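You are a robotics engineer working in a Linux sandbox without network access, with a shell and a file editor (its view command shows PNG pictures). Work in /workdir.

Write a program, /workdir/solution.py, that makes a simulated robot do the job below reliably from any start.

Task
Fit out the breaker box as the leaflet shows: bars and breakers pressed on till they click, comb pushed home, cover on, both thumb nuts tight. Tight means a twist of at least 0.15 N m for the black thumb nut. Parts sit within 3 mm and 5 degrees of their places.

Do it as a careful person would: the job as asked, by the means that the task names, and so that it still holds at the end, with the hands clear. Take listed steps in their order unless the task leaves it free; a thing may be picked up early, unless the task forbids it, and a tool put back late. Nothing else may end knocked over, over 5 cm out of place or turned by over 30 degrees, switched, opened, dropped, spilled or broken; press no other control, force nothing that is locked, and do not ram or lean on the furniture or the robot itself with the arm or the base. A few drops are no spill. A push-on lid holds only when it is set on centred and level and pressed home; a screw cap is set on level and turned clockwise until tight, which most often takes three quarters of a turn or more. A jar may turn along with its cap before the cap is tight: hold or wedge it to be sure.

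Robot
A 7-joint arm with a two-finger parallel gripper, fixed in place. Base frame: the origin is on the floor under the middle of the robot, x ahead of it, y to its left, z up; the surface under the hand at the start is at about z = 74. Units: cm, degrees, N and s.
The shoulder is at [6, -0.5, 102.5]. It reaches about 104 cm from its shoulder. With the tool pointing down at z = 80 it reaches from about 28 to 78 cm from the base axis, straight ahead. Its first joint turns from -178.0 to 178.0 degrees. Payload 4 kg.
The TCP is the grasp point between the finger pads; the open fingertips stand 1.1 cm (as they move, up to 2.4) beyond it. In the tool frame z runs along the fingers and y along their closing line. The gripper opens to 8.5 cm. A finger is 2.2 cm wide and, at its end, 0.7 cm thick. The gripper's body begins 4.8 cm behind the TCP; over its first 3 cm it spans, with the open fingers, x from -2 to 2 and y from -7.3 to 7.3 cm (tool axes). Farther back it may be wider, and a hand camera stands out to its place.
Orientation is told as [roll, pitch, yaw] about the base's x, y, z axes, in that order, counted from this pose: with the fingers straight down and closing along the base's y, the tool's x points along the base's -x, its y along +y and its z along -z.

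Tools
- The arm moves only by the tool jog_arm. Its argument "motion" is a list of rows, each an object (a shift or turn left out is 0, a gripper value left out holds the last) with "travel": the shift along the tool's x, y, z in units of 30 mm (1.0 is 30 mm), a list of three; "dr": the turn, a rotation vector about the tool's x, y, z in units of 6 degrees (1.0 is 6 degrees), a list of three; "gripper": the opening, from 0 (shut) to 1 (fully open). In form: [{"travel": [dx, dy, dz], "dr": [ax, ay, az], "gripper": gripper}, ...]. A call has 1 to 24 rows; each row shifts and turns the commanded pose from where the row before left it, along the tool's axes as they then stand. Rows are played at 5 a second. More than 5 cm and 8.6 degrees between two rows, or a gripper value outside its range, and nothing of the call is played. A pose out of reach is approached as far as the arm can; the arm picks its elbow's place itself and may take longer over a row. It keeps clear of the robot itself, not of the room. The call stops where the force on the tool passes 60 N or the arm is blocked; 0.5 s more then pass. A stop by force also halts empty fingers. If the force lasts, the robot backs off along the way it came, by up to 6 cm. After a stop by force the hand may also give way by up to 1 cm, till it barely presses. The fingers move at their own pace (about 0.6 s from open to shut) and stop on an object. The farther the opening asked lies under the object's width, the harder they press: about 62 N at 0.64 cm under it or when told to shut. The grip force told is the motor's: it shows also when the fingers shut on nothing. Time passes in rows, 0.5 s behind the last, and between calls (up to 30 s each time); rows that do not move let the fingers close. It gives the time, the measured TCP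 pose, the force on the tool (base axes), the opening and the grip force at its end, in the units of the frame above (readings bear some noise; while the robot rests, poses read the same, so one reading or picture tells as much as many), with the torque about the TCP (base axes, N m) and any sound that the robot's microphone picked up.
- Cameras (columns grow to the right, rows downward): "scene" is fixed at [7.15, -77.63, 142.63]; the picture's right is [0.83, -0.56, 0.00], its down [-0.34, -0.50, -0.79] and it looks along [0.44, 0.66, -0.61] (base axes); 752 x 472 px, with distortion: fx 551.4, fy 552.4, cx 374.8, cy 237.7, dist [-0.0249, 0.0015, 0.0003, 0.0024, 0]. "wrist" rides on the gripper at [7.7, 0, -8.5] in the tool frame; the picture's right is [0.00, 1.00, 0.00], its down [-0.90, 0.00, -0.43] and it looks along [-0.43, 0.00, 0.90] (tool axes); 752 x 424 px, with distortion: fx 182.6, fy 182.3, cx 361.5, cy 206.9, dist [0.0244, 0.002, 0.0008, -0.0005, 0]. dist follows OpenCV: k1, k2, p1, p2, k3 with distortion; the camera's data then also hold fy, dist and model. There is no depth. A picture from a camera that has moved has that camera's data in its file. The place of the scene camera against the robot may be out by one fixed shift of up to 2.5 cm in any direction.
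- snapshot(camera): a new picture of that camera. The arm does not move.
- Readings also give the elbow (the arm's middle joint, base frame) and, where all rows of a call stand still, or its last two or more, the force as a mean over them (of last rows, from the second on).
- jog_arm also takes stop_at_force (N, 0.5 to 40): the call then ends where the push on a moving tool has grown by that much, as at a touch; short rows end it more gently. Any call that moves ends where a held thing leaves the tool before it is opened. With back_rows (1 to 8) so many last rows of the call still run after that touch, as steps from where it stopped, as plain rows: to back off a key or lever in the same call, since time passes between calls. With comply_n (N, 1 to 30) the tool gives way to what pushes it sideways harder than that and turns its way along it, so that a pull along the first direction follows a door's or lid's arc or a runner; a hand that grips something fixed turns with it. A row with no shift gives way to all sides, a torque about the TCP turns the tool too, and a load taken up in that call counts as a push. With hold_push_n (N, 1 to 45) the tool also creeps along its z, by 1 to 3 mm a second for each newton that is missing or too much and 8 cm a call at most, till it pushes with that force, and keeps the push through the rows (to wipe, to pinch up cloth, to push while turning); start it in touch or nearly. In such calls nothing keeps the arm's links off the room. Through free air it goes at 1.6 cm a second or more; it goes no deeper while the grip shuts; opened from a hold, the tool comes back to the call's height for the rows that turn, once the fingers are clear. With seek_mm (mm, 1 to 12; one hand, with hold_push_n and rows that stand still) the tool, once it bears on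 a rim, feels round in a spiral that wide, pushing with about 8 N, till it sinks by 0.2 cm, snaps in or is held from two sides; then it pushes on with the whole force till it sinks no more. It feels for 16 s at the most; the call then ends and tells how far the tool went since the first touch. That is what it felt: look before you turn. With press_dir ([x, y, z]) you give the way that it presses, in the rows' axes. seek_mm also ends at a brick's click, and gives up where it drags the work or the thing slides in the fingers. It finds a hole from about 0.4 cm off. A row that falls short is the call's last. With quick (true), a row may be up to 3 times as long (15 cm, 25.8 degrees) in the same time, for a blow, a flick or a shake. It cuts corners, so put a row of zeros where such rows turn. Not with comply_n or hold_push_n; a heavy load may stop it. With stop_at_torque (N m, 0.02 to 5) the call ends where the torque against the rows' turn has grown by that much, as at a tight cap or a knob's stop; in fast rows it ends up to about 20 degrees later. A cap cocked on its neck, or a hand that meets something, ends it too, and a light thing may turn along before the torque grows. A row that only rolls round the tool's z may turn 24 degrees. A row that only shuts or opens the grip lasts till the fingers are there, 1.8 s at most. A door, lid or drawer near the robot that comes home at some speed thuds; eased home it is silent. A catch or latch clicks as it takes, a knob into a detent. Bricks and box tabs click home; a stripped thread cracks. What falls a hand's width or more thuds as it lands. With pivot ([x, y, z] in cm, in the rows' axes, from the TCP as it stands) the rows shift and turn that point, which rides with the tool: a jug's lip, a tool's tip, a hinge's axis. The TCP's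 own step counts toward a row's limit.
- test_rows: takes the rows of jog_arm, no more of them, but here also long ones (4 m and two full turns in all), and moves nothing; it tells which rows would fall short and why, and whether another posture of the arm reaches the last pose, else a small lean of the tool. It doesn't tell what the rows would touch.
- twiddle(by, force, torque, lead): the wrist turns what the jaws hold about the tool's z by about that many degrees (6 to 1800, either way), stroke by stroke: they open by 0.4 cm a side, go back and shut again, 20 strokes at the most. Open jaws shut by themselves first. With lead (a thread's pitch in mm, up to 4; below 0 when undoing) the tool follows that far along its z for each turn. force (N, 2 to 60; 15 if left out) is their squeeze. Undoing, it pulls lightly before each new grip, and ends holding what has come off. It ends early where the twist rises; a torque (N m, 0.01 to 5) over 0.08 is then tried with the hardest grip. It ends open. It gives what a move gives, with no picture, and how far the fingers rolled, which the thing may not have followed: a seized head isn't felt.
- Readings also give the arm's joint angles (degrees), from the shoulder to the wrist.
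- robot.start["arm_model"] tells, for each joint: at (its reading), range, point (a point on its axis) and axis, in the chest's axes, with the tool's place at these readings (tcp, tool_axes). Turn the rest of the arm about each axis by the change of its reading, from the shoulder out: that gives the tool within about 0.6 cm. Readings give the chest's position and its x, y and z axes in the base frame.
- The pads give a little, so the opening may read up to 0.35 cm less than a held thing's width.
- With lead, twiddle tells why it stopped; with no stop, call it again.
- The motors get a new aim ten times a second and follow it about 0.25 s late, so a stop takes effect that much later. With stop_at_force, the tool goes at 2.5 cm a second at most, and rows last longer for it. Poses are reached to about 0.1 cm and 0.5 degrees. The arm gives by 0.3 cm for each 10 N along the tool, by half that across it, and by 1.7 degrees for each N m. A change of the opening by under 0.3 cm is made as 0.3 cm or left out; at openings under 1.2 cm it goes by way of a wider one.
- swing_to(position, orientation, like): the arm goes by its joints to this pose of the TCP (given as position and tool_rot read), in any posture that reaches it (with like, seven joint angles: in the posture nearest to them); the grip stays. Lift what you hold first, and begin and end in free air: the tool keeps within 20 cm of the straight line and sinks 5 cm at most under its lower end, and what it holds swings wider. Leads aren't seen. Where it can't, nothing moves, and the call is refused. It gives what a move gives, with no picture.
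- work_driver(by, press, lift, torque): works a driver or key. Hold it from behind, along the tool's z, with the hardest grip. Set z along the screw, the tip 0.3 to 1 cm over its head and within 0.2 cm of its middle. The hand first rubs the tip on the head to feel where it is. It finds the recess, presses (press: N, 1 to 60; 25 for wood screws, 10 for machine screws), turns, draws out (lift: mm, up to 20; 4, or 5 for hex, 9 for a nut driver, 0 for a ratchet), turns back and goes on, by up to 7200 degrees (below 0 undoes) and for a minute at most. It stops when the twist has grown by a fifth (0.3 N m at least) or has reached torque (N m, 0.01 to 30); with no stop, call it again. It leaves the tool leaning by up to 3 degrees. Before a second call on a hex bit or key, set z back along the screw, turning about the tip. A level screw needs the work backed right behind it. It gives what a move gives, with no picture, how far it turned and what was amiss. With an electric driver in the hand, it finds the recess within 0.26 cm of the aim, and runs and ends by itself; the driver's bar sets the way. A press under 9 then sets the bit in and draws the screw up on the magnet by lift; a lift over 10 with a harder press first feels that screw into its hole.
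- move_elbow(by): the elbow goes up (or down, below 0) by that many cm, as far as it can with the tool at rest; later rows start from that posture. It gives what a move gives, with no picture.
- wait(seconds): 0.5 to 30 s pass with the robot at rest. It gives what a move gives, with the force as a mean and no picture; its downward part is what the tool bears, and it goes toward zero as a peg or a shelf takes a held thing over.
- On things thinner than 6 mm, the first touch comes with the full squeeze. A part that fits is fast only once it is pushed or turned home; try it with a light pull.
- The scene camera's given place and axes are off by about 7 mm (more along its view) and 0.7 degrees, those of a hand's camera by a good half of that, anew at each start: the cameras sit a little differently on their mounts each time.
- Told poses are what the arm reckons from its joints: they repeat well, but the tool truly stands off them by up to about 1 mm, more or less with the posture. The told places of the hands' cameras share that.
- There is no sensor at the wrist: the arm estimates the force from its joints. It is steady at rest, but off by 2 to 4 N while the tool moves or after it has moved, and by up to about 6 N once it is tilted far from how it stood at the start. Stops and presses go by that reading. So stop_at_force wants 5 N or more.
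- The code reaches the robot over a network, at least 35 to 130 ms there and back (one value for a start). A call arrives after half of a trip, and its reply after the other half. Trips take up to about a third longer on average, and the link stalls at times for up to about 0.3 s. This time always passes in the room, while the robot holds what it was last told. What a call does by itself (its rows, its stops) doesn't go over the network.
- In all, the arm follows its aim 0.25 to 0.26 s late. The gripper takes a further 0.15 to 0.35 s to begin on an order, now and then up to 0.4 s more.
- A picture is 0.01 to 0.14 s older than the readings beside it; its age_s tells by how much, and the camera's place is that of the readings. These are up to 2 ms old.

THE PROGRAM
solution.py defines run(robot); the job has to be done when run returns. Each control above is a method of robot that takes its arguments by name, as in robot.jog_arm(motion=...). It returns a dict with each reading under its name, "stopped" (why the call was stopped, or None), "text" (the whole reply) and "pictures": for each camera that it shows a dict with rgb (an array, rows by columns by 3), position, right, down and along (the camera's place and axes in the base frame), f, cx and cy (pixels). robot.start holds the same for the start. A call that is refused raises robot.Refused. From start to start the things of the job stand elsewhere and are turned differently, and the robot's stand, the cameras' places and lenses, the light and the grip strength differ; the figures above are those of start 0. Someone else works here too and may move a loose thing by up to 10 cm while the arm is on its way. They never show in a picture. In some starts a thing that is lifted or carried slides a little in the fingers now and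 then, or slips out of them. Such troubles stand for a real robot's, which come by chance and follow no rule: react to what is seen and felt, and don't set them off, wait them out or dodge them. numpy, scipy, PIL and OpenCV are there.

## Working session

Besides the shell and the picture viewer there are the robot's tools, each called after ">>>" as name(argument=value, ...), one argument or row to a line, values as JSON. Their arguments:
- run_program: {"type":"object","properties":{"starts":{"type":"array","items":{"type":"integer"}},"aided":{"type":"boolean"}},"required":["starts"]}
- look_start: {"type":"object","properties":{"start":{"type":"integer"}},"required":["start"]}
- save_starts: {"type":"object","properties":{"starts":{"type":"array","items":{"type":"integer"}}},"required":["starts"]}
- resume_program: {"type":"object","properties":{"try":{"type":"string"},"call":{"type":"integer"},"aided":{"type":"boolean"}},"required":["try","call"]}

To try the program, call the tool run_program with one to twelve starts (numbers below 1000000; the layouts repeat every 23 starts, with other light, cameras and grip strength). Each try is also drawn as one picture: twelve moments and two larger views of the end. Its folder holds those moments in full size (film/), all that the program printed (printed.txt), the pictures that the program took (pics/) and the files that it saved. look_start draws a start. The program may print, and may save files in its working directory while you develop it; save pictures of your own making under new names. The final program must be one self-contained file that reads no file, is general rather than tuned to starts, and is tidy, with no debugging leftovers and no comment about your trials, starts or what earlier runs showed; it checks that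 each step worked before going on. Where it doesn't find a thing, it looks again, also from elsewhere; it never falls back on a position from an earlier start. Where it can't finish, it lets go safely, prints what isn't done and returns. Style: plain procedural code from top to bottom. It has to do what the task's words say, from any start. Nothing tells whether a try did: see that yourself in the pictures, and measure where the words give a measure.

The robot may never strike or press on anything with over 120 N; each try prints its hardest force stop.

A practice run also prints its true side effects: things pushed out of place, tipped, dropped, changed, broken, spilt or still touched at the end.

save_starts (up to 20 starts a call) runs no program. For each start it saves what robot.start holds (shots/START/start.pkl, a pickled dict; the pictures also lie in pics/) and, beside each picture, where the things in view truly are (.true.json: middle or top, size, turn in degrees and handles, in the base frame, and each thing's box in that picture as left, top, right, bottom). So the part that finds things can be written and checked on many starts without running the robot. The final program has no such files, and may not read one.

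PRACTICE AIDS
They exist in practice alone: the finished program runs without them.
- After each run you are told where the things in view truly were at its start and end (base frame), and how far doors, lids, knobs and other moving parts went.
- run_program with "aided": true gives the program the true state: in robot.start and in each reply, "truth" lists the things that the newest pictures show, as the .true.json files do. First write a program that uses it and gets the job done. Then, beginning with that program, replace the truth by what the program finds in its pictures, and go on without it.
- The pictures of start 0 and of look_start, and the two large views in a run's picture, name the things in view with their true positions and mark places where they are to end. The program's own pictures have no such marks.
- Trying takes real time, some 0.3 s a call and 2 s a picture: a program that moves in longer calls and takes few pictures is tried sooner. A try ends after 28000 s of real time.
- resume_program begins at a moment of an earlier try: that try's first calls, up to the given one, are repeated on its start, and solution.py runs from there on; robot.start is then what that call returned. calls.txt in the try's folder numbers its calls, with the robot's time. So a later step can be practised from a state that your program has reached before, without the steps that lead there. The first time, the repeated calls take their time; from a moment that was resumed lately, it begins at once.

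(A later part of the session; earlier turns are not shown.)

```bash
cd /workdir; for f in src/*.py dev_survey.py; do echo "#### $f"; cat $f; done
```

```text
#### src/10_geom.py
"""Fits out the breaker box as its leaflet shows.

Lengths are in cm, angles in degrees; a pose is a 4 x 4 matrix. Things are found by fitting
models made of blocks and cylinders to the pictures of the hand camera.
"""
import cv2
import numpy as np
from scipy.spatial.transform import Rotation

X, Y, Z = np.eye(3)


# ---------------------------------------------------------------- poses

def turn(axis, degrees):
    return Rotation.from_rotvec(np.radians(degrees) * np.asarray(axis, float)).as_matrix()


def frame(position=(0, 0, 0), rotation=np.eye(3)):
    pose = np.eye(4)
    pose[:3, :3], pose[:3, 3] = rotation, position
    return pose


def inverse(pose):
    return frame(-pose[:3, :3].T @ pose[:3, 3], pose[:3, :3].T)


def apply(pose, points):
    return np.asarray(points, float) @ pose[:3, :3].T + pose[:3, 3]


def shifted(pose, by):
    return frame(pose[:3, 3] + by, pose[:3, :3])


def nudge(six):
    """The pose of a shift and a rotation vector in degrees."""
    return frame(six[:3], Rotation.from_rotvec(six[3:], degrees=True).as_matrix())


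def twist(rotation):
    return Rotation.from_matrix(rotation).as_rotvec(degrees=True)


def apart(a, b):
    """Distance and angle between two poses."""
    return np.linalg.norm(a[:3, 3] - b[:3, 3]), np.linalg.norm(twist(a[:3, :3].T @ b[:3, :3]))


def heading(vector):
    return np.degrees(np.arctan2(vector[1], vector[0]))


def wrap(degrees):
    return (degrees + 180) % 360 - 180


def unit(vectors):
    return vectors / np.maximum(np.linalg.norm(vectors, axis=-1, keepdims=True), 1e-9)

#### src/20_models.py

# ---------------------------------------------------------------- models
# A solid is a row x0, x1, y0, y1, z0, z1, paint, round. A part's x points right as seen from
# its front, its y to the back; its origin is the middle of its underside.

TABLE_Z = 74.0
TABLE, BLACK, GREY, WHITE, RED, CREAM, BLUE, GREEN, ORANGE, BRASS, STEEL, SHELL = range(12)
PAINTS = np.array([[1, 1, 1], [.12, .1, .1], [.55, .48, .5], [1.5, 1.4, 1.35], [1.4, .1, .1], [1.5, 1.25, .7],
                   [.15, .45, 1.2], [.25, .85, .15], [1.5, .6, .05], [1, .6, .1], [1.1, 1, .85], [1, .95, .9]])


def block(x0, x1, y0, y1, z0, z1, paint=BLACK):
    return [min(x0, x1), max(x0, x1), min(y0, y1), max(y0, y1), z0, z1, paint, 0]


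def post(x, y, radius, z0, z1, paint=BLACK):
    return [x - radius, x + radius, y - radius, y + radius, z0, z1, paint, 1]


def fingertip(width):
    """How far the fingertips stand beyond the TCP at an opening."""
    return np.sqrt(5.75 ** 2 - (width / 2 - 0.57) ** 2) - 3.36


def hand_solids(width):
    half, tip = width / 2, fingertip(width)
    solids = []
    for s in (-1, 1):
        solids += [block(-1.1, 1.1, s * half, s * (half + 0.7), tip - 0.65, tip),
                   block(-1.1, 1.1, s * half, s * (half + 1.1), tip - 3.9, tip - 0.65),
                   block(-1.4, 1.4, s * half, s * (half + 2.1), tip - 4.5, tip - 3.9),
                   block(-1.4, 1.4, s * (half + 0.2), s * (half + 3.05), tip - 5.6, tip - 4.5),
                   block(-2, 2, s * (half + 0.2), s * (half + 3.05), -6.5, tip - 5.4)]
    reach = max(half + 3.05, 6.2)
    return np.array(solids + [block(-2, 2, -reach, reach, -9.3, -6), post(0, 0, 4.3, -34, -7.6),
                              block(3.8, 10.2, -1.5, 1.5, -13, -7.9), block(0, 7.8, -4.8, 4.8, -18.5, -14),
                              block(-6.3, -3.8, -2, 2, -13.5, -8.5)])
#### src/30_vision.py

# ---------------------------------------------------------------- pictures and model fitting

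def project(view, points, mount=None):
    """Pixels of points in the base frame."""
    local = apply(inverse(view['told'] @ (world['mount'] if mount is None else mount)), points)
    depth = np.maximum(local[..., 2], 0.5)
    x, y = np.clip(local[..., 0] / depth, -4, 4), np.clip(local[..., 1] / depth, -4, 4)
    fx, fy, cx, cy, k1, k2, p1, p2 = view['lens']
    r2 = x * x + y * y
    gain = 1 + k1 * r2 + k2 * r2 * r2
    return np.stack([(x * gain + 2 * p1 * x * y + p2 * (r2 + 2 * x * x)) * fx + cx,
                     (y * gain + p1 * (r2 + 2 * y * y) + 2 * p2 * x * y) * fy + cy], -1)


def eye(view):
    return (view['told'] @ world['mount'])[:3, 3]


def sample(image, pixels):
    """Values of an image at pixels of any shape; zero outside."""
    flat = pixels.reshape(-1, 2).astype(np.float32)
    grid = np.pad(flat, ((0, 1024 - len(flat) % 1024), (0, 0))).reshape(-1, 1024, 2)
    values = cv2.remap(image, grid, None, cv2.INTER_LINEAR)
    return values.reshape((-1,) + image.shape[2:])[:len(flat)].reshape(pixels.shape[:-1] + image.shape[2:])


def cast(origin, rays, bodies):
    """What the rays meet first: distance in ray lengths, body, paint and the face's normal."""
    depth = np.full(len(rays), np.inf)
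    owner = np.full(len(rays), -1)
    paint = np.full(len(rays), TABLE)
    normal = np.tile(Z, (len(rays), 1))
    length = np.linalg.norm(rays, axis=1)
    for index, (solids, pose) in enumerate(bodies):
        low, high = solids[:, 0:6:2], solids[:, 1:6:2]
        middle = apply(pose, (low.min(0) + high.max(0)) / 2) - origin
        radius = np.linalg.norm(high.max(0) - low.min(0)) / 2
        near = np.flatnonzero(middle @ middle - (rays @ middle / length) ** 2 < radius ** 2)
        if not len(near):
            continue
        start = apply(inverse(pose), origin)
        way = (rays[near] @ pose[:3, :3] + 1e-9)[:, None]
        a, b = (low - start) / way, (high - start) / way
        enter, leave = np.minimum(a, b), np.maximum(a, b)
        for k in np.flatnonzero(solids[:, 7]):
            off, flat = start[:2] - (low[k, :2] + high[k, :2]) / 2, way[:, 0, :2]
            square, dot = (flat ** 2).sum(1), flat @ off
            root = dot ** 2 - square * (off @ off - ((high[k, 0] - low[k, 0]) / 2) ** 2)
            half = np.where(root > 0, np.sqrt(np.abs(root)), -1e6)
            enter[:, k, :2], leave[:, k, :2] = ((-dot - half) / square)[:, None], ((-dot + half) / square)[:, None]
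        hit = enter.max(2)
        hit = np.where((hit < leave.min(2)) & (hit > 0), hit, np.inf)
        first = hit.argmin(1)
        won = np.flatnonzero(hit[np.arange(len(near)), first] < depth[near])
        rows, first = near[won], first[won]
        depth[rows], owner[rows], paint[rows] = hit[won, first], index, solids[first, 6]
        normal[rows] = pose[:3, :3].T[enter[won, first].argmax(1)]
    normal *= -np.sign((normal * rays).sum(1, keepdims=True))
    return depth, owner, paint, normal


def outline(solids, viewpoint, spacing):
    """Points along the edges of the solids, with the edges' directions and their solids' numbers."""
    points, ways, numbers = [], [], []
    for number, solid in enumerate(solids):
        low, high = solid[0:6:2], solid[1:6:2]
        levels = (low[2], high[2]) if high[2] - low[2] > 0.05 else (high[2],)
        lines = []
        if solid[7]:
            middle, radius = (low + high) / 2 * [1, 1, 0], (high[0] - low[0]) / 2
            angles = np.linspace(0, 2 * np.pi, max(8, int(2 * np.pi * radius / spacing)), endpoint=False)
            ring = np.stack([np.cos(angles), np.sin(angles), 0 * angles], 1)
            for z in levels:
                points.append(middle + radius * ring + z * Z)
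                ways.append(np.cross(Z, ring))
                numbers += [number] * len(ring)
            toward = (viewpoint - middle) * [1, 1, 0]
            if np.linalg.norm(toward) > 1.5 * radius:
                spread = np.degrees(np.arccos(radius / np.linalg.norm(toward)))
                lines = [(middle + turn(Z, s) @ unit(toward) * radius + low[2] * Z, 2) for s in (spread, -spread)]
        else:
            lines += [((low[0], y, z), 0) for y in (low[1], high[1]) for z in levels]
            lines += [((x, low[1], z), 1) for x in (low[0], high[0]) for z in levels]
            lines += [((x, y, low[2]), 2) for x in (low[0], high[0]) for y in (low[1], high[1])]
        for start, axis in lines:
            size = high[axis] - low[axis]
            if size > 0.3:
                count = max(1, int(size / spacing))
                points.append(start + np.outer((np.arange(count) + 0.5) * size / count, np.eye(3)[axis]))
                ways.append(np.tile(np.eye(3)[axis], (count, 1)))
                numbers += [number] * count
    return np.vstack(points), np.vstack(ways), np.array(numbers)


def expected_edges(view, solids, pose, others):
    """The edges of a body that a picture should show, each with the contrast it should have."""
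    origin = eye(view)
    spacing = max(0.2, np.linalg.norm(origin - pose[:3, 3]) / 55)
    local, ways, numbers = outline(solids, apply(inverse(pose), origin), spacing)
    points, ways = apply(pose, local), ways @ pose[:3, :3].T
    pixels = project(view, points)
    along = project(view, points + 0.01 * ways) - pixels
    keep = (sample(view['free'], pixels) > 0.99) & (np.linalg.norm(along, axis=1) * spacing > 0.008)
    local, points, ways, pixels, along, numbers = (a[keep] for a in (local, points, ways, pixels, along, numbers))
    across = unit(along)[:, ::-1] * [1, -1]
    side = unit(np.cross(ways, points - origin))
    rate = ((project(view, points + 0.01 * side) - pixels) * across).sum(1) * 100
    offsets = np.array([-1.8, -0.05, 0.05, 1.8])[:, None, None] * (side / rate[:, None])
    rays = points - origin + offsets
    depth, owner, paint, normal = cast(origin, rays.reshape(-1, 3), [(solids, pose)] + others)
    depth, owner, paint, normal = depth.reshape(4, -1), owner.reshape(4, -1), paint.reshape(4, -1), normal.reshape(4, -1, 3)
    shade = PAINTS[paint] * (0.75 + 0.25 * normal[..., 2:])
    alike = [(paint[i] == paint[i + 1]) & ((normal[i] * normal[i + 1]).sum(1) > 0.9) for i in range(3)]
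    seen = (np.abs(np.minimum(depth[1], depth[2]) - 1) < 0.004) & ((owner[1] == 0) | (owner[2] == 0))
    step = np.maximum(depth[1], depth[2]) > 1.03
    keep = seen & (~alike[1] | step) & alike[0] & alike[2]
    return {'local': local[keep], 'pixels': pixels[keep], 'across': across[keep], 'numbers': numbers[keep],
            'contrast': (shade[2] - shade[1])[keep], 'same': (paint[1] == paint[2])[keep]}


def find_edges(view, edges, reach):
    """How far across each expected edge the picture has one, and how strong that is."""
    offsets = np.arange(-reach - 1.5, reach + 1.6, 0.5)
    across = edges['across']
    line = edges['pixels'][:, None] + offsets[None, :, None] * across[:, None]
    along = (across[:, ::-1] * [1, -1])[:, None]
    profile = sum(sample(view['image'], line + k * along) for k in (-1, 0, 1)) / 3
    slope = (profile[:, 4:] - profile[:, :-4]) * 0.5 + (profile[:, 3:-1] - profile[:, 1:-3])
    offsets = offsets[2:-2]
    signed = (slope * unit(edges['contrast'])[:, None]).sum(2)
    sure = (np.linalg.norm(edges['contrast'], axis=1) > 0.6) & ~edges['same']
    response = np.where(sure[:, None], signed, np.linalg.norm(slope, axis=2))
    left, middle, right = response[:, :-2], response[:, 1:-1], response[:, 2:]
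    peaks = np.where((middle >= left) & (middle > right), middle, 0)
    best = (np.sqrt(np.maximum(peaks, 0)) * np.exp(-0.5 * (offsets[1:-1] / reach) ** 2)).argmax(1)
    rows = np.arange(len(best))
    left, middle, right = left[rows, best], middle[rows, best], right[rows, best]
    fine = np.clip(0.25 * (right - left) / np.maximum(2 * middle - left - right, 1e-6), -0.25, 0.25)
    return offsets[1:-1][best] + fine, np.maximum(peaks[rows, best], 0)

#### src/40_arm.py

# ---------------------------------------------------------------- the arm

def take_readings(reply):
    world['tcp'] = frame(reply['position'], Rotation.from_euler('xyz', reply['tool_rot'], degrees=True).as_matrix() @ DOWN)
    world['force'] = np.array(reply['force'], float)
    world['width'] = reply['grip_width']
    world['joints'] = np.array(reply['joint angles'], float)
    world['sounds'] += str(reply.get('heard', ''))


def rows_through(start, poses, step, angle):
    rows = []
    for pose in poses:
        distance, degrees = apart(start, pose)
        count = int(max(1, np.ceil(distance / step), np.ceil(degrees / angle)))
        shift, rotation = (pose[:3, 3] - start[:3, 3]) / count, start[:3, :3]
        spin = twist(rotation.T @ pose[:3, :3]) / count
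        for _ in range(count):
            rows.append({'travel': (rotation.T @ shift / 3).tolist(), 'dr': (spin / 6).tolist()})
            rotation = rotation @ Rotation.from_rotvec(spin, degrees=True).as_matrix()
        start = pose
    return rows


def move(poses, step=4.0, width=None, **options):
    """Moves the tool through the poses; returns why it ended early, or nothing."""
    rows = rows_through(world['aim'], poses, step, 8.4)
    if width is not None:
        rows[0]['gripper'] = float(np.clip(width / 8.5, 0, 1))
    for first in range(0, len(rows), 24):
        reply = world['robot'].jog_arm(motion=rows[first:first + 24], **options)
        take_readings(reply)
        reason = reply['stopped'] or next((key for key in reply if 'out of reach' in key), '')
        if reason:
            world['aim'] = world['tcp']
            return reason
    world['aim'] = poses[-1]
    if np.linalg.norm(world['force']) < 5:
        error = inverse(world['aim']) @ world['tcp']
        world['aim'] = world['aim'] @ nudge(0.3 * np.r_[error[:3, 3], twist(error[:3, :3])])
    return ''


def tool_pose(position, roll=0.0, lean=(0, 0, 0)):
    """The tool, pointing down but for its lean; at roll 0 its camera is on the side away from the robot."""
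    flat = turn(Z, heading(position) + 180 + roll) @ DOWN
    return frame(position, Rotation.from_rotvec(lean, degrees=True).as_matrix() @ flat)


def roll_and_lean(pose):
    lean = unit(np.cross(-Z, pose[:3, 2])) * np.degrees(np.arccos(np.clip(-pose[2, 2], -1, 1)))
    flat = Rotation.from_rotvec(-lean, degrees=True).as_matrix() @ pose[:3, :3] @ DOWN
    return wrap(heading(flat[:, 0]) - heading(pose[:3, 3]) - 180), lean


def spare_reach(poses):
    """How far, in cm, poses stay inside the arm's stretch, fold and wrist bend."""
    upper, fore, hand = world['links']
    axis = poses[..., :3, 2]
    wrist = poses[..., :3, 3] - hand * axis
    line = wrist - world['shoulder'] * Z - world['offset'] * unit(wrist * [1, 1, 0])
    distance = np.linalg.norm(line, axis=-1)
    along = unit(line)
    cosine = np.clip((distance ** 2 + fore ** 2 - upper ** 2) / (2 * distance * fore), -1, 1)[..., None]
    forearm = along * cosine - unit(Z - along * along[..., 2:]) * np.sqrt(1 - cosine ** 2)
    bend = np.degrees(np.arccos(np.clip((forearm * axis).sum(-1), -1, 1)))
    return np.minimum(np.minimum(upper + fore - distance, distance - 25), (114 - bend) / 3)
#### dev_survey.py
import pickle
DOWN = np.diag([-1., 1., -1.])
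world={'sounds':'','mount':np.eye(4)}
LOG=[]
def safe(p):
    for i in range(60):
        if spare_reach(p)>1.5: break
        p=shifted(p,-.5*unit(p[:3,3]*[1,1,0]))
    return p
def goto(t):
    t=safe(t); r0,l0=roll_and_lean(world['aim']); r0+=360*round((world['joints'][4]+world['joints'][6]-r0)/360); r1,l1=roll_and_lean(t)
    n=int(max(2,abs(r1-r0)/8,apart(world['aim'],t)[0]/4))+1; p0=world['aim'][:3,3]
    r=move([safe(tool_pose(p0+(t[:3,3]-p0)*s,r0+(r1-r0)*s,l0+(l1-l0)*s)) for s in np.linspace(0,1,n+1)[1:]],step=4.9)
    if r: print('stop',r)
def cam_at(c,yaw,lean=(0,0,0)):
    R=Rotation.from_rotvec(lean,degrees=True).as_matrix()@turn(Z,yaw)@DOWN
    return frame(np.array(c,float)-R@[7.7,0,-8.5],R)
def snap(tag):
    r=world['robot'].snapshot(camera='wrist'); d=dict(r['pictures']['wrist']); d.update(tag=tag,tcp=world['tcp'],width=world['width'],truth=r['truth'],q=world['joints']); LOG.append(d)
def run(robot):
    import time; t0=time.time()
    world['robot']=robot; take_readings(robot.start); world['aim']=world['tcp']
    m=robot.start['arm_model']; P=np.array(m['point']); n=np.linalg.norm
    world['links']=(n(P[3]-P[1]),n(P[5]-P[3]),n(np.array(m['tcp'])-P[5])); world['shoulder']=robot.start['chest position'][2]+P[1,2]; world['offset']=P[0,0]
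    p=world['aim'][:3,3].copy(); p[2]=108; p[0]=min(p[0],45); move([frame(p,world['aim'][:3,:3])])
    for y in(-25,0,25)[::1 if p[1]<0 else -1]:
        goto(cam_at([53,y,118],180,(0,-15,0))); snap('over')
    b=[t for d in LOG for t in d['truth'] if 'base' in t['name']][0]['centre']; bx,by=b[0],b[1]
    goto(cam_at([bx-8,by,110],180))
    for yaw,hs in((90,(32,20)),(180,(20,32)),(270,(32,20))):
        for h in hs: goto(cam_at([bx-(3 if h>25 else 0),by,74+h],yaw)); snap('cal')
    goto(cam_at([bx-5,by,102],180))
    for dy in(-42,-22,18,32,46,58):
        goto(cam_at([bx-5,by+dy,101],180)); snap('part')
    print('real',time.time()-t0, world['links'],world['shoulder'],world['offset'])
    pickle.dump(LOG,open('views.pkl','wb'))
    a=robot.test_rows(motion=[{'travel':[-5,0,0]}]); b=robot.test_rows(motion=[{'travel':[-2,0,0]},{'travel':[15,0,0]}]); print(a,b)
```

```bash
cd /workdir; cat tab.py; python tab.py | head -120; cat gfit.py; cat g1.py g2.py g3.py | head -150
```

```text
import json,pickle,sys
for s in range(23):
    d=pickle.load(open(f'shots/{s}/start.pkl','rb'))
    T={}
    for c in('scene','wrist'):
        for t in json.load(open(f'shots/{s}/pics/000_{c}.true.json'))['things']:
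            T[(t['name'],tuple(t['centre']))]=t
    print('==',s,d['position'],d['tool_rot'],d['pictures']['scene']['position'],round(d['pictures']['scene']['f']),d['pictures']['scene']['rgb'].shape,round(d['pictures']['wrist']['f']),d['pictures']['wrist']['rgb'].shape, 'sh',d['arm_model']['point'][1],d['chest position'])
    print('   '+' | '.join(f"{t['name'].replace('breaker box ','').replace(' breaker','').replace('black thumb ','')[:7]} {t['centre'][0]:.0f},{t['centre'][1]:.0f},{t['centre'][2]:.1f} y{t['yaw']:.0f}"+(f" t{t['tilt']}" if t['tilt'] else '') for t in T.values()))
== 0 [52.98, 16.5, 107.27] [0.0, 0.0, 0.1] [  7.15 -77.63 142.63] 551 (472, 752, 3) 183 (424, 752, 3) sh [5.98, -0.54, 0.0] [-0.01, -0.01, 102.47]
   base 58,-18,77.8 y-94 | orange  50,30,74.8 y-12 | cover 58,-45,76.7 y-90 | red mai 62,2,77.5 y-86 | earth l 62,10,77.5 y-82 | white 50,12,77.5 y-96 | grey 54,-3,77.5 y-84 | grey 52,22,77.5 y-92 | black 51,6,77.5 y-90 | blue ne 62,33,74.7 y179 t90 | green e 61,23,74.7 y-112 t90 | nut 45,-26,74.7 y73 | nut 47,-33,74.7 y113 | leaflet 78,31,87.3 y90
== 1 [33.49, -31.53, 104.7] [0.0, -0.1, 0.0] [  5.27  51.13 148.9 ] 613 (472, 752, 3) 183 (424, 752, 3) sh [5.6, -0.35, 0.0] [-0.0, -0.01, 102.48]
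   base 68,-9,77.8 y-90 | orange  75,29,74.8 y-93 | cover 65,-46,76.7 y100 | red mai 72,9,77.5 y-94 | earth l 74,15,77.5 y-90 | white 61,17,77.5 y-93 | grey 60,8,77.5 y-80 | grey 63,24,77.5 y-118 | black 62,13,77.5 y-89 | blue ne 56,-1,74.7 y68 t90 | green e 69,36,74.7 y-147 t90 | nut 56,-11,74.7 y175 | nut 68,-25,74.7 y18
== 2 [48.05, -25.39, 100.08] [0.0, 0.0, 0.0] [ -8.    58.88 152.69] 613 (472, 752, 3) 183 (424, 752, 3) sh [5.87, -0.52, 0.0] [-0.01, -0.02, 102.49]
   base 54,1,77.8 y-90 | orange  58,36,74.8 y-86 | cover 51,-39,76.7 y-86 | red mai 57,17,77.5 y-88 | earth l 57,25,77.5 y-85 | white 45,30,77.5 y-91 | grey 46,17,77.5 y-93 | grey 47,34,77.5 y-72 | black 46,23,77.5 y-89 | blue ne 46,44,74.7 y-108 t90 | green e 55,49,74.7 y16 t90 | nut 44,-16,74.7 y40 | nut 39,-0,74.7 y177 | leaflet 73,-44,87.3 y90 | leaflet 72,1,87.3 y-90
== 3 [40.5, 32.44, 102.03] [0.0, 0.0, 0.0] [  2.   -86.92 180.3 ] 613 (472, 752, 3) 183 (424, 752, 3) sh [6.33, -0.43, 0.0] [0.0, -0.01, 102.48]
   base 63,-10,77.8 y-91 | orange  67,39,74.8 y-106 | cover 62,-42,76.7 y-92 | red mai 68,9,77.5 y-76 | earth l 68,23,75.8 y-117 t90 | white 56,20,77.5 y-90 | grey 57,6,77.5 y-77 | grey 54,28,77.5 y-88 | black 56,12,77.5 y-100 | blue ne 60,35,74.7 y81 t90 | green e 57,44,74.7 y98 t90 | nut 51,-5,74.7 y37 | nut 68,-28,74.7 y-87
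== 4 [44.19, -12.77, 107.05] [0.0, 0.0, 0.1] [ 14.55  57.19 145.52] 550 (472, 752, 3) 183 (424, 752, 3) sh [6.0, -0.54, 0.0] [-0.02, -0.01, 102.48]
   base 67,-8,77.8 y-89 | orange  72,30,74.8 y90 | cover 66,-46,76.7 y81 | red mai 72,9,77.5 y-98 | earth l 72,15,77.5 y-86 | white 60,18,77.5 y-78 | grey 60,7,77.5 y-84 | grey 61,24,77.5 y-83 | black 62,12,77.5 y-95 | blue ne 58,38,74.7 y-161 t90 | green e 64,34,75.1 y-100 | nut 64,-28,74.7 y-118 | nut 70,-27,74.7 y-118
== 5 [24.11, 39.12, 102.08] [-0.2, 0.0, 0.1] [ 17.53 -57.47 143.84] 538 (472, 752, 3) 183 (424, 752, 3) sh [6.49, -0.23, 0.0] [0.01, 0.01, 102.46]
   base 64,6,77.8 y-90 | orange  67,50,74.8 y-93 | cover 59,-19,76.7 y-90 | red mai 65,24,75.8 y165 t90 | earth l 67,32,75.8 y60 t90 | white 57,34,77.5 y-73 | grey 57,21,77.5 y-102 | grey 65,41,77.5 y-67 | black 57,26,77.5 y-83 | blue ne 55,42,74.7 y60 t90 | green e 60,53,74.7 y-60 t90 | nut 52,5,74.7 y166 | nut 52,14,74.7 y3
== 6 [41.73, 10.1, 106.92] [0.0, 0.0, 0.0] [ 23.67  74.01 141.34] 507 (472, 752, 3) 183 (424, 752, 3) sh [5.67, -0.43, 0.0] [-0.0, 0.01, 102.46]
   base 57,0,77.8 y-87 | orange  63,33,74.8 y-85 | cover 58,-30,76.7 y-90 | red mai 63,18,77.5 y-100 | earth l 62,24,77.5 y-89 | white 49,30,77.5 y-87 | grey 51,18,77.5 y-80 | grey 54,36,77.5 y-102 | black 52,22,77.5 y-90 | blue ne 46,24,74.7 y-91 t90 | green e 50,43,74.7 y30 t90 | nut 45,-7,74.7 y-18 | nut 47,-21,74.7 y28 | leaflet 78,0,87.3 y-89
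== 7 [51.96, -15.75, 101.74] [0.0, 0.1, 0.1] [-11.01  84.12 173.21] 613 (472, 752, 3) 183 (424, 752, 3) sh [6.06, -0.53, 0.0] [-0.0, 0.0, 102.51]
   base 60,1,77.8 y81 | orange  68,34,74.8 y-97 | cover 64,-30,76.7 y-90 | red mai 68,18,77.5 y-87 | earth l 68,25,77.5 y-90 | white 55,28,77.5 y-83 | grey 57,18,77.5 y-75 | grey 59,34,77.5 y-71 | black 56,24,77.5 y-81 | blue ne 62,51,74.7 y114 t90 | green e 61,41,74.7 y167 t90 | nut 51,-15,74.7 y-114 | nut 68,-16,74.7 y-85 | leaflet 82,1,87.3 y-90
== 8 [28.67, 38.5, 100.93] [0.0, 0.0, 0.0] [ 13.32 -49.91 160.1 ] 532 (472, 752, 3) 183 (424, 752, 3) sh [6.46, -0.28, 0.0] [-0.01, 0.0, 102.48]
   base 68,1,77.8 y-90 | orange  62,50,74.8 y-93 | cover 66,-34,76.7 y-95 | red mai 72,18,77.5 y-95 | earth l 72,26,77.5 y-95 | white 60,27,77.5 y-102 | grey 60,18,77.5 y-82 | grey 61,36,77.5 y-76 | black 60,22,77.5 y-93 | blue ne 56,46,74.7 y-122 t90 | green e 70,40,74.7 y-10 t90 | nut 57,10,74.7 y165 | nut 71,-16,74.7 y109
== 9 [34.0, 31.01, 104.62] [0.1, 0.0, 0.0] [ -8.45 -98.51 155.7 ] 613 (472, 752, 3) 183 (424, 752, 3) sh [6.39, -0.37, 0.0] [-0.0, 0.02, 102.48]
   base 64,-9,77.8 y-90 | orange  66,34,74.8 y127 | cover 61,-40,76.7 y-95 | red mai 67,9,77.5 y-87 | earth l 67,15,77.5 y-91 | white 54,17,77.5 y-95 | grey 57,8,77.5 y-104 | grey 56,25,77.5 y-94 | black 57,12,77.5 y-90 | blue ne 62,45,74.7 y-178 t90 | green e 55,32,74.7 y-148 t90 | nut 51,1,74.7 y103 | nut 53,-24,74.7 y86
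== 10 [39.71, 23.15, 110.07] [0.0, 0.0, 0.0] [ 20.51 -69.6  161.94] 437 (472, 752, 3) 183 (424, 752, 3) sh [6.14, -0.52, 0.0] [-0.02, 0.0, 102.48]
   base 58,-14,77.8 y-90 | orange  62,24,74.8 y-90 | cover 55,-47,76.7 y-78 | red mai 62,1,77.5 y-99 | earth l 61,11,75.8 y-124 t90 | white 51,14,77.5 y-89 | grey 52,2,77.5 y-88 | grey 52,18,77.5 y-94 | black 49,10,77.5 y-86 | blue ne 49,24,74.7 y37 t90 | green e 55,31,74.7 y44 t90 | nut 46,-20,74.7 y-61 | nut 47,-15,74.7 y-172
== 11 [45.36, -14.07, 108.82] [0.0, 0.0, 0.0] [-16.32 -76.66 155.93] 613 (472, 752, 3) 183 (424, 752, 3) sh [6.02, -0.54, 0.0] [0.01, -0.0, 102.48]
   base 68,0,77.8 y-90 | orange  71,40,74.8 y96 | cover 68,-30,76.7 y-90 | red mai 72,17,75.8 y-130 t90 | earth l 72,28,75.8 y134 t90 | white 62,27,77.5 y-80 | grey 62,17,77.5 y-99 | grey 60,35,77.5 y-100 | black 62,22,77.5 y-90 | blue ne 59,48,74.7 y113 t90 | green e 65,44,75.1 y-83 | nut 57,-24,74.7 y-2 | nut 56,-4,74.7 y-167
== 12 [45.86, 2.99, 105.07] [0.0, 0.0, 0.1] [ 17.21  70.46 156.24] 499 (472, 752, 3) 183 (424, 752, 3) sh [5.66, -0.42, 0.0] [-0.01, -0.01, 102.48]
   base 57,-0,77.8 y-90 | orange  52,43,74.8 y1 | cover 56,-34,76.7 y-92 | red mai 62,17,77.5 y-87 | earth l 62,24,77.5 y-88 | white 53,29,77.5 y-85 | grey 51,15,77.5 y-106 | grey 54,35,77.5 y-86 | black 50,20,77.5 y-83 | blue ne 54,54,74.7 y-176 t90 | green e 63,47,74.7 y-73 t90 | nut 46,4,74.7 y53 | nut 53,-19,74.7 y69 | leaflet 79,2,87.3 y-91
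== 13 [45.89, 2.02, 103.3] [0.0, 0.0, 0.1] [  3.62  68.97 141.92] 596 (472, 752, 3) 183 (424, 752, 3) sh [5.65, -0.41, 0.0] [-0.01, -0.01, 102.49]
   base 64,-4,77.8 y-90 | orange  68,43,74.8 y-113 | cover 60,-36,76.7 y-87 | red mai 67,11,77.5 y-92 | earth l 68,21,75.8 y-18 t90 | white 55,22,77.5 y-85 | grey 57,12,77.5 y-70 | grey 63,29,77.5 y-84 | black 57,18,77.5 y-87 | blue ne 54,27,74.7 y174 t90 | green e 53,44,74.7 y125 t90 | nut 68,-21,74.7 y-96 | nut 51,-4,74.7 y-52 | leaflet 82,-4,87.3 y-90
== 14 [42.6, -17.22, 109.62] [0.0, 0.0, -0.1] [  1.41  99.79 162.48] 613 (472, 752, 3) 183 (424, 752, 3) sh [6.0, -0.54, 0.0] [-0.0, 0.01, 102.46]
   base 68,-4,77.8 y-90 | orange  72,30,74.8 y84 | cover 68,-35,76.7 y-90 | red mai 72,15,77.5 y-97 | earth l 69,46,75.8 y179 t90 | white 64,24,77.5 y-78 | grey 62,14,77.5 y-94 | grey 62,28,77.5 y-90 | black 61,18,77.5 y-88 | blue ne 57,5,74.7 y37 t90 | green e 66,35,74.7 y-52 t90 | nut 57,-32,74.7 y-109 | nut 56,-16,74.7 y-35
== 15 [30.48, 34.43, 109.96] [0.0, 0.0, 0.0] [ -0.36 -70.26 153.11] 524 (472, 752, 3) 183 (424, 752, 3) sh [6.47, -0.27, 0.0] [0.0, 0.01, 102.47]
   base 62,-8,77.8 y-88 | orange  60,28,74.8 y-2 | cover 61,-51,76.7 y-92 | red mai 68,7,77.5 y-92 | earth l 67,16,77.5 y-79 | white 57,17,77.5 y-88 | grey 58,8,77.5 y-103 | grey 61,22,77.5 y-88 | black 56,13,77.5 y-93 | blue ne 57,37,74.7 y63 t90 | green e 67,40,74.7 y-3 t90 | nut 67,-26,74.7 y-67 | nut 50,-6,74.7 y77
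== 16 [51.2, -18.24, 104.88] [0.0, 0.0, 0.0] [ -9.61  69.96 171.69] 613 (472, 752, 3) 183 (424, 752, 3) sh [5.99, -0.54, 0.0] [-0.02, -0.01, 102.47]
   base 68,-9,77.8 y-90 | orange  72,28,74.8 y104 | cover 66,-40,76.7 y-78 | red mai 72,12,77.5 y-92 | earth l 63,36,75.8 y-149 t90 | white 66,19,77.5 y-89 | grey 67,6,77.5 y-90 | grey 62,24,77.5 y-90 | black 60,10,77.5 y-96 | blue ne 68,41,74.7 y16 t90 | green e 58,17,74.7 y-97 t90 | nut 61,-24,74.7 y116 | nut 71,-24,74.7 y124 | leaflet 87,-9,87.3 y-90
== 17 [45.7, -29.45, 102.84] [0.0, 0.0, 0.0] [ 19.77  77.11 144.22] 524 (472, 752, 3) 183 (424, 752, 3) sh [5.8, -0.5, 0.0] [-0.02, -0.01, 102.48]
   base 58,-6,77.8 y-90 | orange  63,36,74.8 y-105 | cover 58,-35,76.7 y-90 | red mai 53,46,75.8 y84 t90 | earth l 61,17,75.8 y140 t90 | white 52,22,77.5 y-77 | grey 51,12,77.5 y-73 | grey 54,30,77.5 y-103 | black 50,17,77.5 y-84 | blue ne 47,36,74.7 y-100 t90 | green e 53,36,75.1 y-117 | nut 47,-27,74.7 y-25 | nut 47,-14,74.7 y180 | leaflet 78,-49,87.3 y90 | leaflet 77,-4,87.3 y-90
== 18 [43.7, 13.45, 99.79] [0.0, -0.1, -0.1] [ 16.34  65.39 162.55] 502 (472, 752, 3) 183 (424, 752, 3) sh [5.85, -0.52, 0.0] [-0.01, 0.0, 102.48]
   base 58,1,77.8 y-90 | orange  64,42,74.8 y-82 | cover 56,-38,76.7 y-90 | red mai 62,17,77.5 y-84 | earth l 62,23,77.5 y-99 | white 56,29,77.5 y-95 | grey 51,16,77.5 y-76 | grey 53,33,77.5 y-91 | black 51,24,77.5 y-96 | blue ne 53,54,74.7 y82 t90 | green e 55,38,74.7 y145 t90 | nut 52,-19,74.7 y-32 | nut 47,7,74.7 y130 | leaflet 77,1,87.3 y-90
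== 19 [37.33, 26.84, 107.72] [0.0, 0.0, 0.0] [  3.29 -71.12 147.38] 517 (472, 752, 3) 183 (424, 752, 3) sh [6.29, -0.45, 0.0] [0.01, -0.01, 102.48]
   base 54,-10,77.8 y95 | orange  64,28,74.8 y-86 | cover 55,-43,76.7 y-82 | red mai 62,7,77.5 y-77 | earth l 62,14,77.5 y-86 | white 52,18,77.5 y-90 | grey 50,9,77.5 y-87 | grey 56,23,77.5 y-90 | black 52,14,77.5 y-88 | blue ne 48,26,74.7 y-88 t90 | green e 59,36,74.7 y-103 t90 | nut 50,-28,74.7 y-81 | nut 64,-25,74.7 y-145
== 20 [37.77, 26.25, 101.09] [0.0, 0.0, 0.0] [ 30.68 -66.65 161.72] 429 (472, 752, 3) 183 (424, 752, 3) sh [6.26, -0.47, 0.0] [-0.0, -0.01, 102.48]
   base 74,-14,77.8 y-90 | orange  66,25,74.8 y7 | cover 71,-47,76.7 y95 | red mai 77,2,77.5 y-93 | earth l 77,11,77.5 y-116 | white 66,13,77.5 y-101 | grey 67,2,77.5 y-95 | grey 65,18,77.5 y-75 | black 65,6,77.5 y-95 | blue ne 67,33,74.7 y100 t90 | green e 74,22,74.7 y95 t90 | nut 70,-30,74.7 y101 | nut 62,-28,74.7 y97
== 21 [45.36, 9.96, 110.02] [0.0, 0.0, 0.0] [ 33.14 -68.55 143.78] 533 (472, 752, 3) 183 (424, 752, 3) sh [5.73, -0.46, 0.0] [0.0, -0.02, 102.48]
   base 68,6,77.8 y-90 | orange  74,44,74.8 y-89 | cover 66,-26,76.7 y-91 | red mai 72,24,77.5 y-87 | earth l 72,30,77.5 y-93 | white 62,33,77.5 y-81 | grey 61,23,77.5 y-85 | grey 65,40,77.5 y-69 | black 62,28,77.5 y-98 | blue ne 57,49,74.7 y-108 t90 | green e 73,56,74.7 y1 t90 | nut 57,-11,74.7 y159 | nut 56,10,74.7 y-142
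== 22 [44.51, 31.14, 103.56] [0.0, 0.0, 0.0] [  2.69 -62.43 152.85] 584 (472, 752, 3) 183 (424, 752, 3) sh [6.31, -0.44, 0.0] [-0.0, -0.0, 102.49]
   base 58,-9,77.8 y-90 | orange  53,44,74.8 y-43 | cover 58,-40,76.7 y-90 | red mai 62,9,77.5 y-79 | earth l 61,22,75.8 y126 t90 | white 51,20,77.5 y-85 | grey 51,8,77.5 y-97 | grey 50,24,77.5 y-95 | black 52,13,77.5 y-89 | blue ne 49,30,74.7 y160 t90 | green e 64,33,74.7 y95 t90 | nut 44,-9,74.7 y60 | nut 55,-26,74.7 y-25 | leaflet 78,36,87.3 y90
import pickle,sys
exec(open('src/10_geom.py').read())
names='TABLE BLACK GREY WHITE RED CREAM BLUE GREEN ORANGE BRASS STEEL SHELL'.split()
for i,n in enumerate(names): globals()[n]=i
PAINTS=np.array([[1,1,1],[.12,.1,.1],[.55,.48,.5],[1.5,1.4,1.35],[1.4,.1,.1],[1.5,1.25,.7],[.15,.45,1.2],[.25,.85,.15],[1.5,.6,.05],[1,.6,.1],[1.1,1,.85],[1,.95,.9]])
world={'mount':nudge(np.array([-.0156,.0899,.1558,-.376,-.273,.285]))}
exec(open('src/30_vision.py').read())
from scipy.optimize import least_squares
def mkview(s):
    R=np.column_stack([s['right'],s['down'],s['along']]); u,_,vt=np.linalg.svd(R)
    free=np.zeros((424,752),np.float32); free[4:236,4:-4]=1
    return dict(told=frame(s['position'],u@vt),lens=(s['f'],s['fy'],s['cx'],s['cy'],*s['dist'][:4]),image=s['rgb'].astype(np.float32)/130,free=free,rgb=s['rgb'])
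def B(x0,x1,y0,y1,z0,z1,p,r=0): return [x0,x1,y0,y1,z0,z1,p,r]
def C(x,y,r,z0,z1,p): return B(x-r,x+r,y-r,y+r,z0,z1,p,1)
def gfit(views,model,par,poses,fixmount=True,iters=(4,3,2,2,1.5,1.5),sig=.3,pre=np.eye(4),others=[]):
    keys=list(par); n=len(keys)
    x0=np.r_[[par[k] for k in keys],poses,np.zeros(6),np.zeros(3*len(views))]; x=x0.copy(); m0=world['mount'].copy()
    prior=np.r_[[sig]*n,1,1,.03,5,[1e-4]*6 if fixmount else [.4]*3+[.5]*3,[.02]*(3*len(views))]
    def un(x): return np.array(model(dict(zip(keys,x[:n]))),float),frame(x[n:n+3],turn(Z,x[n+3]))@pre,m0@nudge(x[n+4:n+10])
    for reach in iters:
        so,po,world['mount']=un(x); obs=[]
        for i,v in enumerate(views):
            e=expected_edges(v,so,shifted(po,x[n+10+3*i:n+13+3*i]),others)
            if len(e['local'])==0: continue
            off,st=find_edges(v,e,reach); lo,hi=so[e['numbers'],0:6:2],so[e['numbers'],1:6:2]
            obs.append((i,v,e,(e['local']-lo)/(hi-lo),e['pixels']+off[:,None]*e['across'],np.clip(st/.4,0,1)*(st>.07)))
        def f(x):
            so,po,m=un(x); r=[]
            for i,v,e,fr,uv,w in obs:
                lo,hi=so[e['numbers'],0:6:2],so[e['numbers'],1:6:2]
                r.append(((project(v,apply(po,lo+fr*(hi-lo))+x[n+10+3*i:n+13+3*i],m)-uv)*e['across']).sum(1)*w/.5)
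            return np.concatenate(r+[(x-x0)/prior])
        r=least_squares(f,x,loss='cauchy',f_scale=reach/2.5,x_scale=prior,max_nfev=15); x=r.x
    sd=np.sqrt(np.diag(np.linalg.pinv(r.jac.T@r.jac)))
    print(' '.join(f'{k}={x[i]:.3f}'+('?' if sd[i]>.04 else '') for i,k in enumerate(keys)));print('pose',x[n:n+4].round(3),'rms',np.median(abs(r.fun)).round(2))
    so,po,world['mount']=un(x)
    if not fixmount: print('mount',world['mount'][:3,3].round(4).tolist(),twist(world['mount'][:3,:3]).round(3).tolist(),'view offs',x[n+10:].reshape(-1,3).std(0).round(3))
    return so,po
def draw(v,so,po,s=3,others=[]):
    e=expected_edges(v,so,po,others); lo=np.maximum(e['pixels'].min(0).astype(int)-8,0); hi=e['pixels'].max(0).astype(int)+8
    im=cv2.resize(np.ascontiguousarray(v['rgb'][lo[1]:hi[1],lo[0]:hi[0],::-1]),None,fx=s,fy=s,interpolation=cv2.INTER_CUBIC)
    im=cv2.LUT(im,(255*(np.arange(256)/255)**0.7).astype(np.uint8))
    for p in e['pixels']: cv2.circle(im,tuple(np.round((p-lo+.5)*s-.5).astype(int)),1,(255,0,255),-1)
    return im
S=pickle.load(open('runs/005_start0/shots.pkl','rb')); V=[mkview(s) for s in S]
from gfit import *
from c0 import grid
def base(p):
    g=type('o',(),p)
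    s=[B(-g.W,g.W,-g.D,g.D,0,g.fl,SHELL),B(-g.W,g.W,-g.D,-g.D+g.t,0,g.h,SHELL),B(-g.W,g.W,g.D-g.t,g.D,0,g.h,SHELL),B(-g.W,-g.W+g.t,-g.D,g.D,0,g.h,SHELL),B(g.W-g.t,g.W,-g.D,g.D,0,g.h,SHELL)]
    s+=[B(-g.rl,g.rl,g.ry-g.rw,g.ry+g.rw,g.rb,g.rz,STEEL)]+[B(g.sx+k*g.sp-g.sl,g.sx+k*g.sp+g.sl,g.ry-g.sw,g.ry+g.sw,g.rz,g.rz+.02,BLACK) for k in range(-3,4)]
    s+=[B(g.f0,g.f1,-g.D+g.t,g.fy,0,g.fz,GREY)]
    for c,pa in((g.bx,BLUE),(g.gx,GREEN)):
        s+=[B(c-g.so,c+g.so,g.sy-g.sd,g.sy+g.sd,g.fl,g.sz,pa),B(c-g.so,c-g.si,g.sy-g.sd,g.sy+g.sd,g.fl,g.lz,pa),B(c+g.si,c+g.so,g.sy-g.sd,g.sy+g.sd,g.fl,g.lz,pa)]
    for k in(-1,1): s+=[C(k*g.px,k*g.py,g.pr,0,g.pz,WHITE),C(k*g.px,k*g.py,g.tr,g.pz,g.tz,STEEL)]
    return s
par=dict(W=11,D=8,fl=.3,t=.25,h=1.9,rl=8.2,ry=0,rw=1.75,rb=.9,rz=1.46,sx=0,sp=2.2,sl=.68,sw=.2,f0=-4.1,f1=7.8,fy=-4.1,fz=1.9,bx=-4.5,gx=3.6,so=3.1,si=2.85,sy=6.15,sd=1,sz=1.5,lz=1.9,px=9.65,py=6.4,pr=.75,pz=5.7,tr=.38,tz=7.6)
vs=[V[i] for i in(0,1,2,3,5,6,7,8,20,21,28,29)]
so,po=gfit(vs,base,par,[57.506,-17.755,74,-94.2],False)
grid([draw(V[i],so,po,2.3) for i in(8,21,29,5)],2)
from gfit import *
from c0 import grid
src=open('g1.py').read(); exec(src[src.index('def base'):src.index('par=dict')])
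fix=dict(W=11,D=8,sp=2.2,sx=0,ry=0,rz=1.55,fl=.8,rb=.8)
par=dict(t=.3,h=2,rl=8.2,rw=1.75,sl=.7,sw=.23,f0=-3.96,f1=7.6,fy=-4.13,fz=2.2,bx=-4.5,gx=3.5,so=3.1,si=2.85,sy=6.3,sd=1.05,sz=1.3,lz=1.6,px=9.7,py=6.4,pr=.6,pz=5.5,tr=.33,tz=7.55)
vs=[V[i] for i in(0,1,2,3,5,6,7,8,20,21,28,29)]
so,po=gfit(vs,lambda p:base({**p,**fix}),par,[57.5,-17.77,73.97,-93.9],False,iters=(2,1.5,1.5,1.5))
ims=[]
def brk(pa,lv):
  def f(p):
    g=type('o',(),p); w=g.w
    return [B(-w,w,-4,-g.n,0,g.nz,pa),B(-w,w,g.n,4,0,g.nz,pa),B(-w,w,-g.sy,4,g.nz,g.sh,pa),B(-w,w,-4,0,g.nz,g.s0,pa),B(-w,w,-4,0,g.s1,g.sh,pa),B(-w,w,g.n0,g.n1,g.sh,g.top,pa),
     B(-g.pw,g.pw,g.p0,g.p1,g.top,g.top+.03,BLACK),B(-g.lw,g.lw,g.l0,g.l1,g.top,g.lz,lv)]
  return f
par=dict(w=1.78,n=1.8,nz=.6,sy=3.15,sh=4.5,s0=1.6,s1=2.1,n0=-2.25,n1=2.25,top=6.4,pw=1.55,p0=-1.75,p1=.05,lw=1.5,l0=-1.6,l1=-.8,lz=7.1)
so,po=gfit([V[i] for i in(9,10,11,12,13,19,26,27)],brk(CREAM,BLUE),par,[61.62,9.83,74,-82]); ims+=[draw(V[19],so,po,2.5)]
so,po=gfit([V[i] for i in(7,8,9,10,11,20,27,28)],brk(RED,BLACK),par,[61.92,2.43,74,-86]); ims+=[draw(V[9],so,po,2.5)]
par.update(w=.88,pw=.65,lw=.55)
so,po=gfit([V[i] for i in(11,12,13,15,18,25,26)],brk(GREY,BLACK),par,[51.62,22.13,74,-92]); ims+=[draw(V[12],so,po,2.5)]
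so,po=gfit([V[i] for i in(9,10,11,12,26,27,28)],brk(WHITE,BLACK),par,[49.72,12.13,74,-96]); ims+=[draw(V[11],so,po,2.5)]
def bar(p):
    g=type('o',(),p)
    return [B(-g.l,g.l,-.7,.7,0,g.h,BLUE),B(-g.bl,g.bl,-g.bw,g.bw,g.h,g.bh,BRASS)]
so,po=gfit([V[i] for i in(13,14,15,16,17,18,25)],bar,dict(l=2.8,h=1.4,bl=2.6,bw=.4,bh=2.2),[62.42,33.35,74,179],pre=frame([0,1.1,.7],turn(X,90))); ims+=[draw(V[16],so,po,3)]
def comb(p):
    g=type('o',(),p)
    return [B(-g.l,g.l,-g.w,g.w,0,g.h,ORANGE)]+[B((k-2.5)*g.p-g.tw,(k-2.5)*g.p+g.tw,g.w,g.ty,g.t0,g.t1,ORANGE) for k in range(6)]
so,po=gfit([V[i] for i in(12,13,14,15,18,25,26)],comb,dict(l=5.5,w=.65,h=1.6,p=1.8,tw=.25,ty=1.45,t0=.5,t1=.7),[49.54,29.35,74,-12]); ims+=[draw(V[18],so,po,2)]
def cover(p):
    g=type('o',(),p)
    return [B(-11,11,-8,-g.wy,0,g.h,WHITE),B(-11,11,g.wy,8,0,g.h,WHITE),B(-11,-g.wx,-8,8,0,g.h,WHITE),B(g.wx,11,-8,8,0,g.h,WHITE),B(-g.hx,g.hx,g.h0,g.h1,g.h,g.hz,WHITE)]+[C(k*g.px,k*g.py,g.r,g.h,g.h+.02,BLACK) for k in(-1,1)]
so,po=gfit([V[i] for i in(22,23,24,8,7,5,6)],cover,dict(wy=2.35,wx=7.35,h=4,hx=4.5,h0=3.3,h1=4.5,hz=5.5,px=9.7,py=6.4,r=.38),[58.42,-44.95,74,-90]); ims+=[draw(V[23],so,po,2)]
so,po=gfit([V[i] for i in(24,29,8,7,22,21)],lambda p:[C(0,0,p['r'],0,p['h'],BLACK)],dict(r=1.2,h=1.4),[47.12,-33.15,74,0]); ims+=[draw(V[24],so,po,4)]
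grid(ims,4)
from gfit import *
from c0 import grid
import xlib
world['mount']=nudge(np.array([-.087,.127,.144,-.30,.03,.15]))
S8=pickle.load(open('runs/008_start0/shots.pkl','rb'));S9=pickle.load(open('runs/009_start0/shots.pkl','rb'))
ss=[S8[-1]]+S9[:4]; V=[mkview(s) for s in ss]
src=open('g2.py').read(); exec(src[src.index('def brk'):src.index('par=dict(w=1.78')])
src=open('g1.py').read(); exec(src[src.index('def base'):src.index('par=dict')])
bp=dict(w=1.78,n=1.8,nz=.6,sy=3.1,sh=4.5,s0=1.6,s1=2.05,n0=-2.25,n1=2.25,top=6.4,pw=1.58,p0=-1.7,p1=.1,lw=1.42,l0=-1.5,l1=-.7,lz=7.1)
fix=dict(W=11,D=8,sp=2.2,sx=0,ry=0,rz=1.5,fl=.8,rb=.8,t=.3,rl=8.2,rw=1.75,sl=.7,sw=.23,f0=-3.96,f1=7.6,fy=-4.13,bx=-4.5,gx=3.5,so=3.1,si=2.85,sy=6.3,sd=1.05,sz=1.3,lz=1.6,px=9.7,py=6.4,pr=.6,tr=.33)
def full(p):
    s=base({**fix,**p})
    for k,x,pa,lv in(('xr',-5.4,RED,BLACK),('xy',-1.8,CREAM,BLUE),('xw',.9,WHITE,BLACK),('xg',2.7,GREY,BLACK),('xh',4.5,GREY,BLACK),('xb',6.3,BLACK,WHITE)):
        q=dict(bp)
        if x>0:q.update(w=.88,pw=.68,lw=.55)
        b=np.array(brk(pa,lv)(q)); b[:,0:2]+=p[k]; b[:,2:4]+=p['by']; b[:,4:6]+=p['bz']; s+=b.tolist()
    return s+[B(p['cx']-5.5,p['cx']+5.5,p['cy']-.6,p['cy']+.6,p['fz'],p['cz'],ORANGE)]
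par=dict(h=2,fz=2.1,pz=5.5,tz=7.55,xr=-5.4,xy=-1.8,xw=.9,xg=2.7,xh=4.5,xb=6.3,by=0,bz=.8,cx=1.8,cy=-4.7,cz=3.7)
so,po=gfit(V,full,par,[58.9,-17.9,74,-93]); ims=[draw(V[0],so,po,3),draw(V[4],so,po,3)]
# fingers
for s in (S9[1],S9[2],S9[6],pickle.load(open('runs/006_start0/shots.pkl','rb'))[3]):
    v=mkview(s); v['free'][:]=1; w=s['r_grip_width']
    T=frame(s['r_position'],xlib.rpy(*s['r_tool_rot'])); t=xlib.tip(w)
    f=np.array([B(-1.1,1.1,k*(w/2+.35)-.35,k*(w/2+.35)+.35,t-3.75,t,BLACK) for k in(-1,1)]); ims.append(draw(v,f,T,3.5))
grid([ims[0],ims[1]]+ims[2:],2)
```

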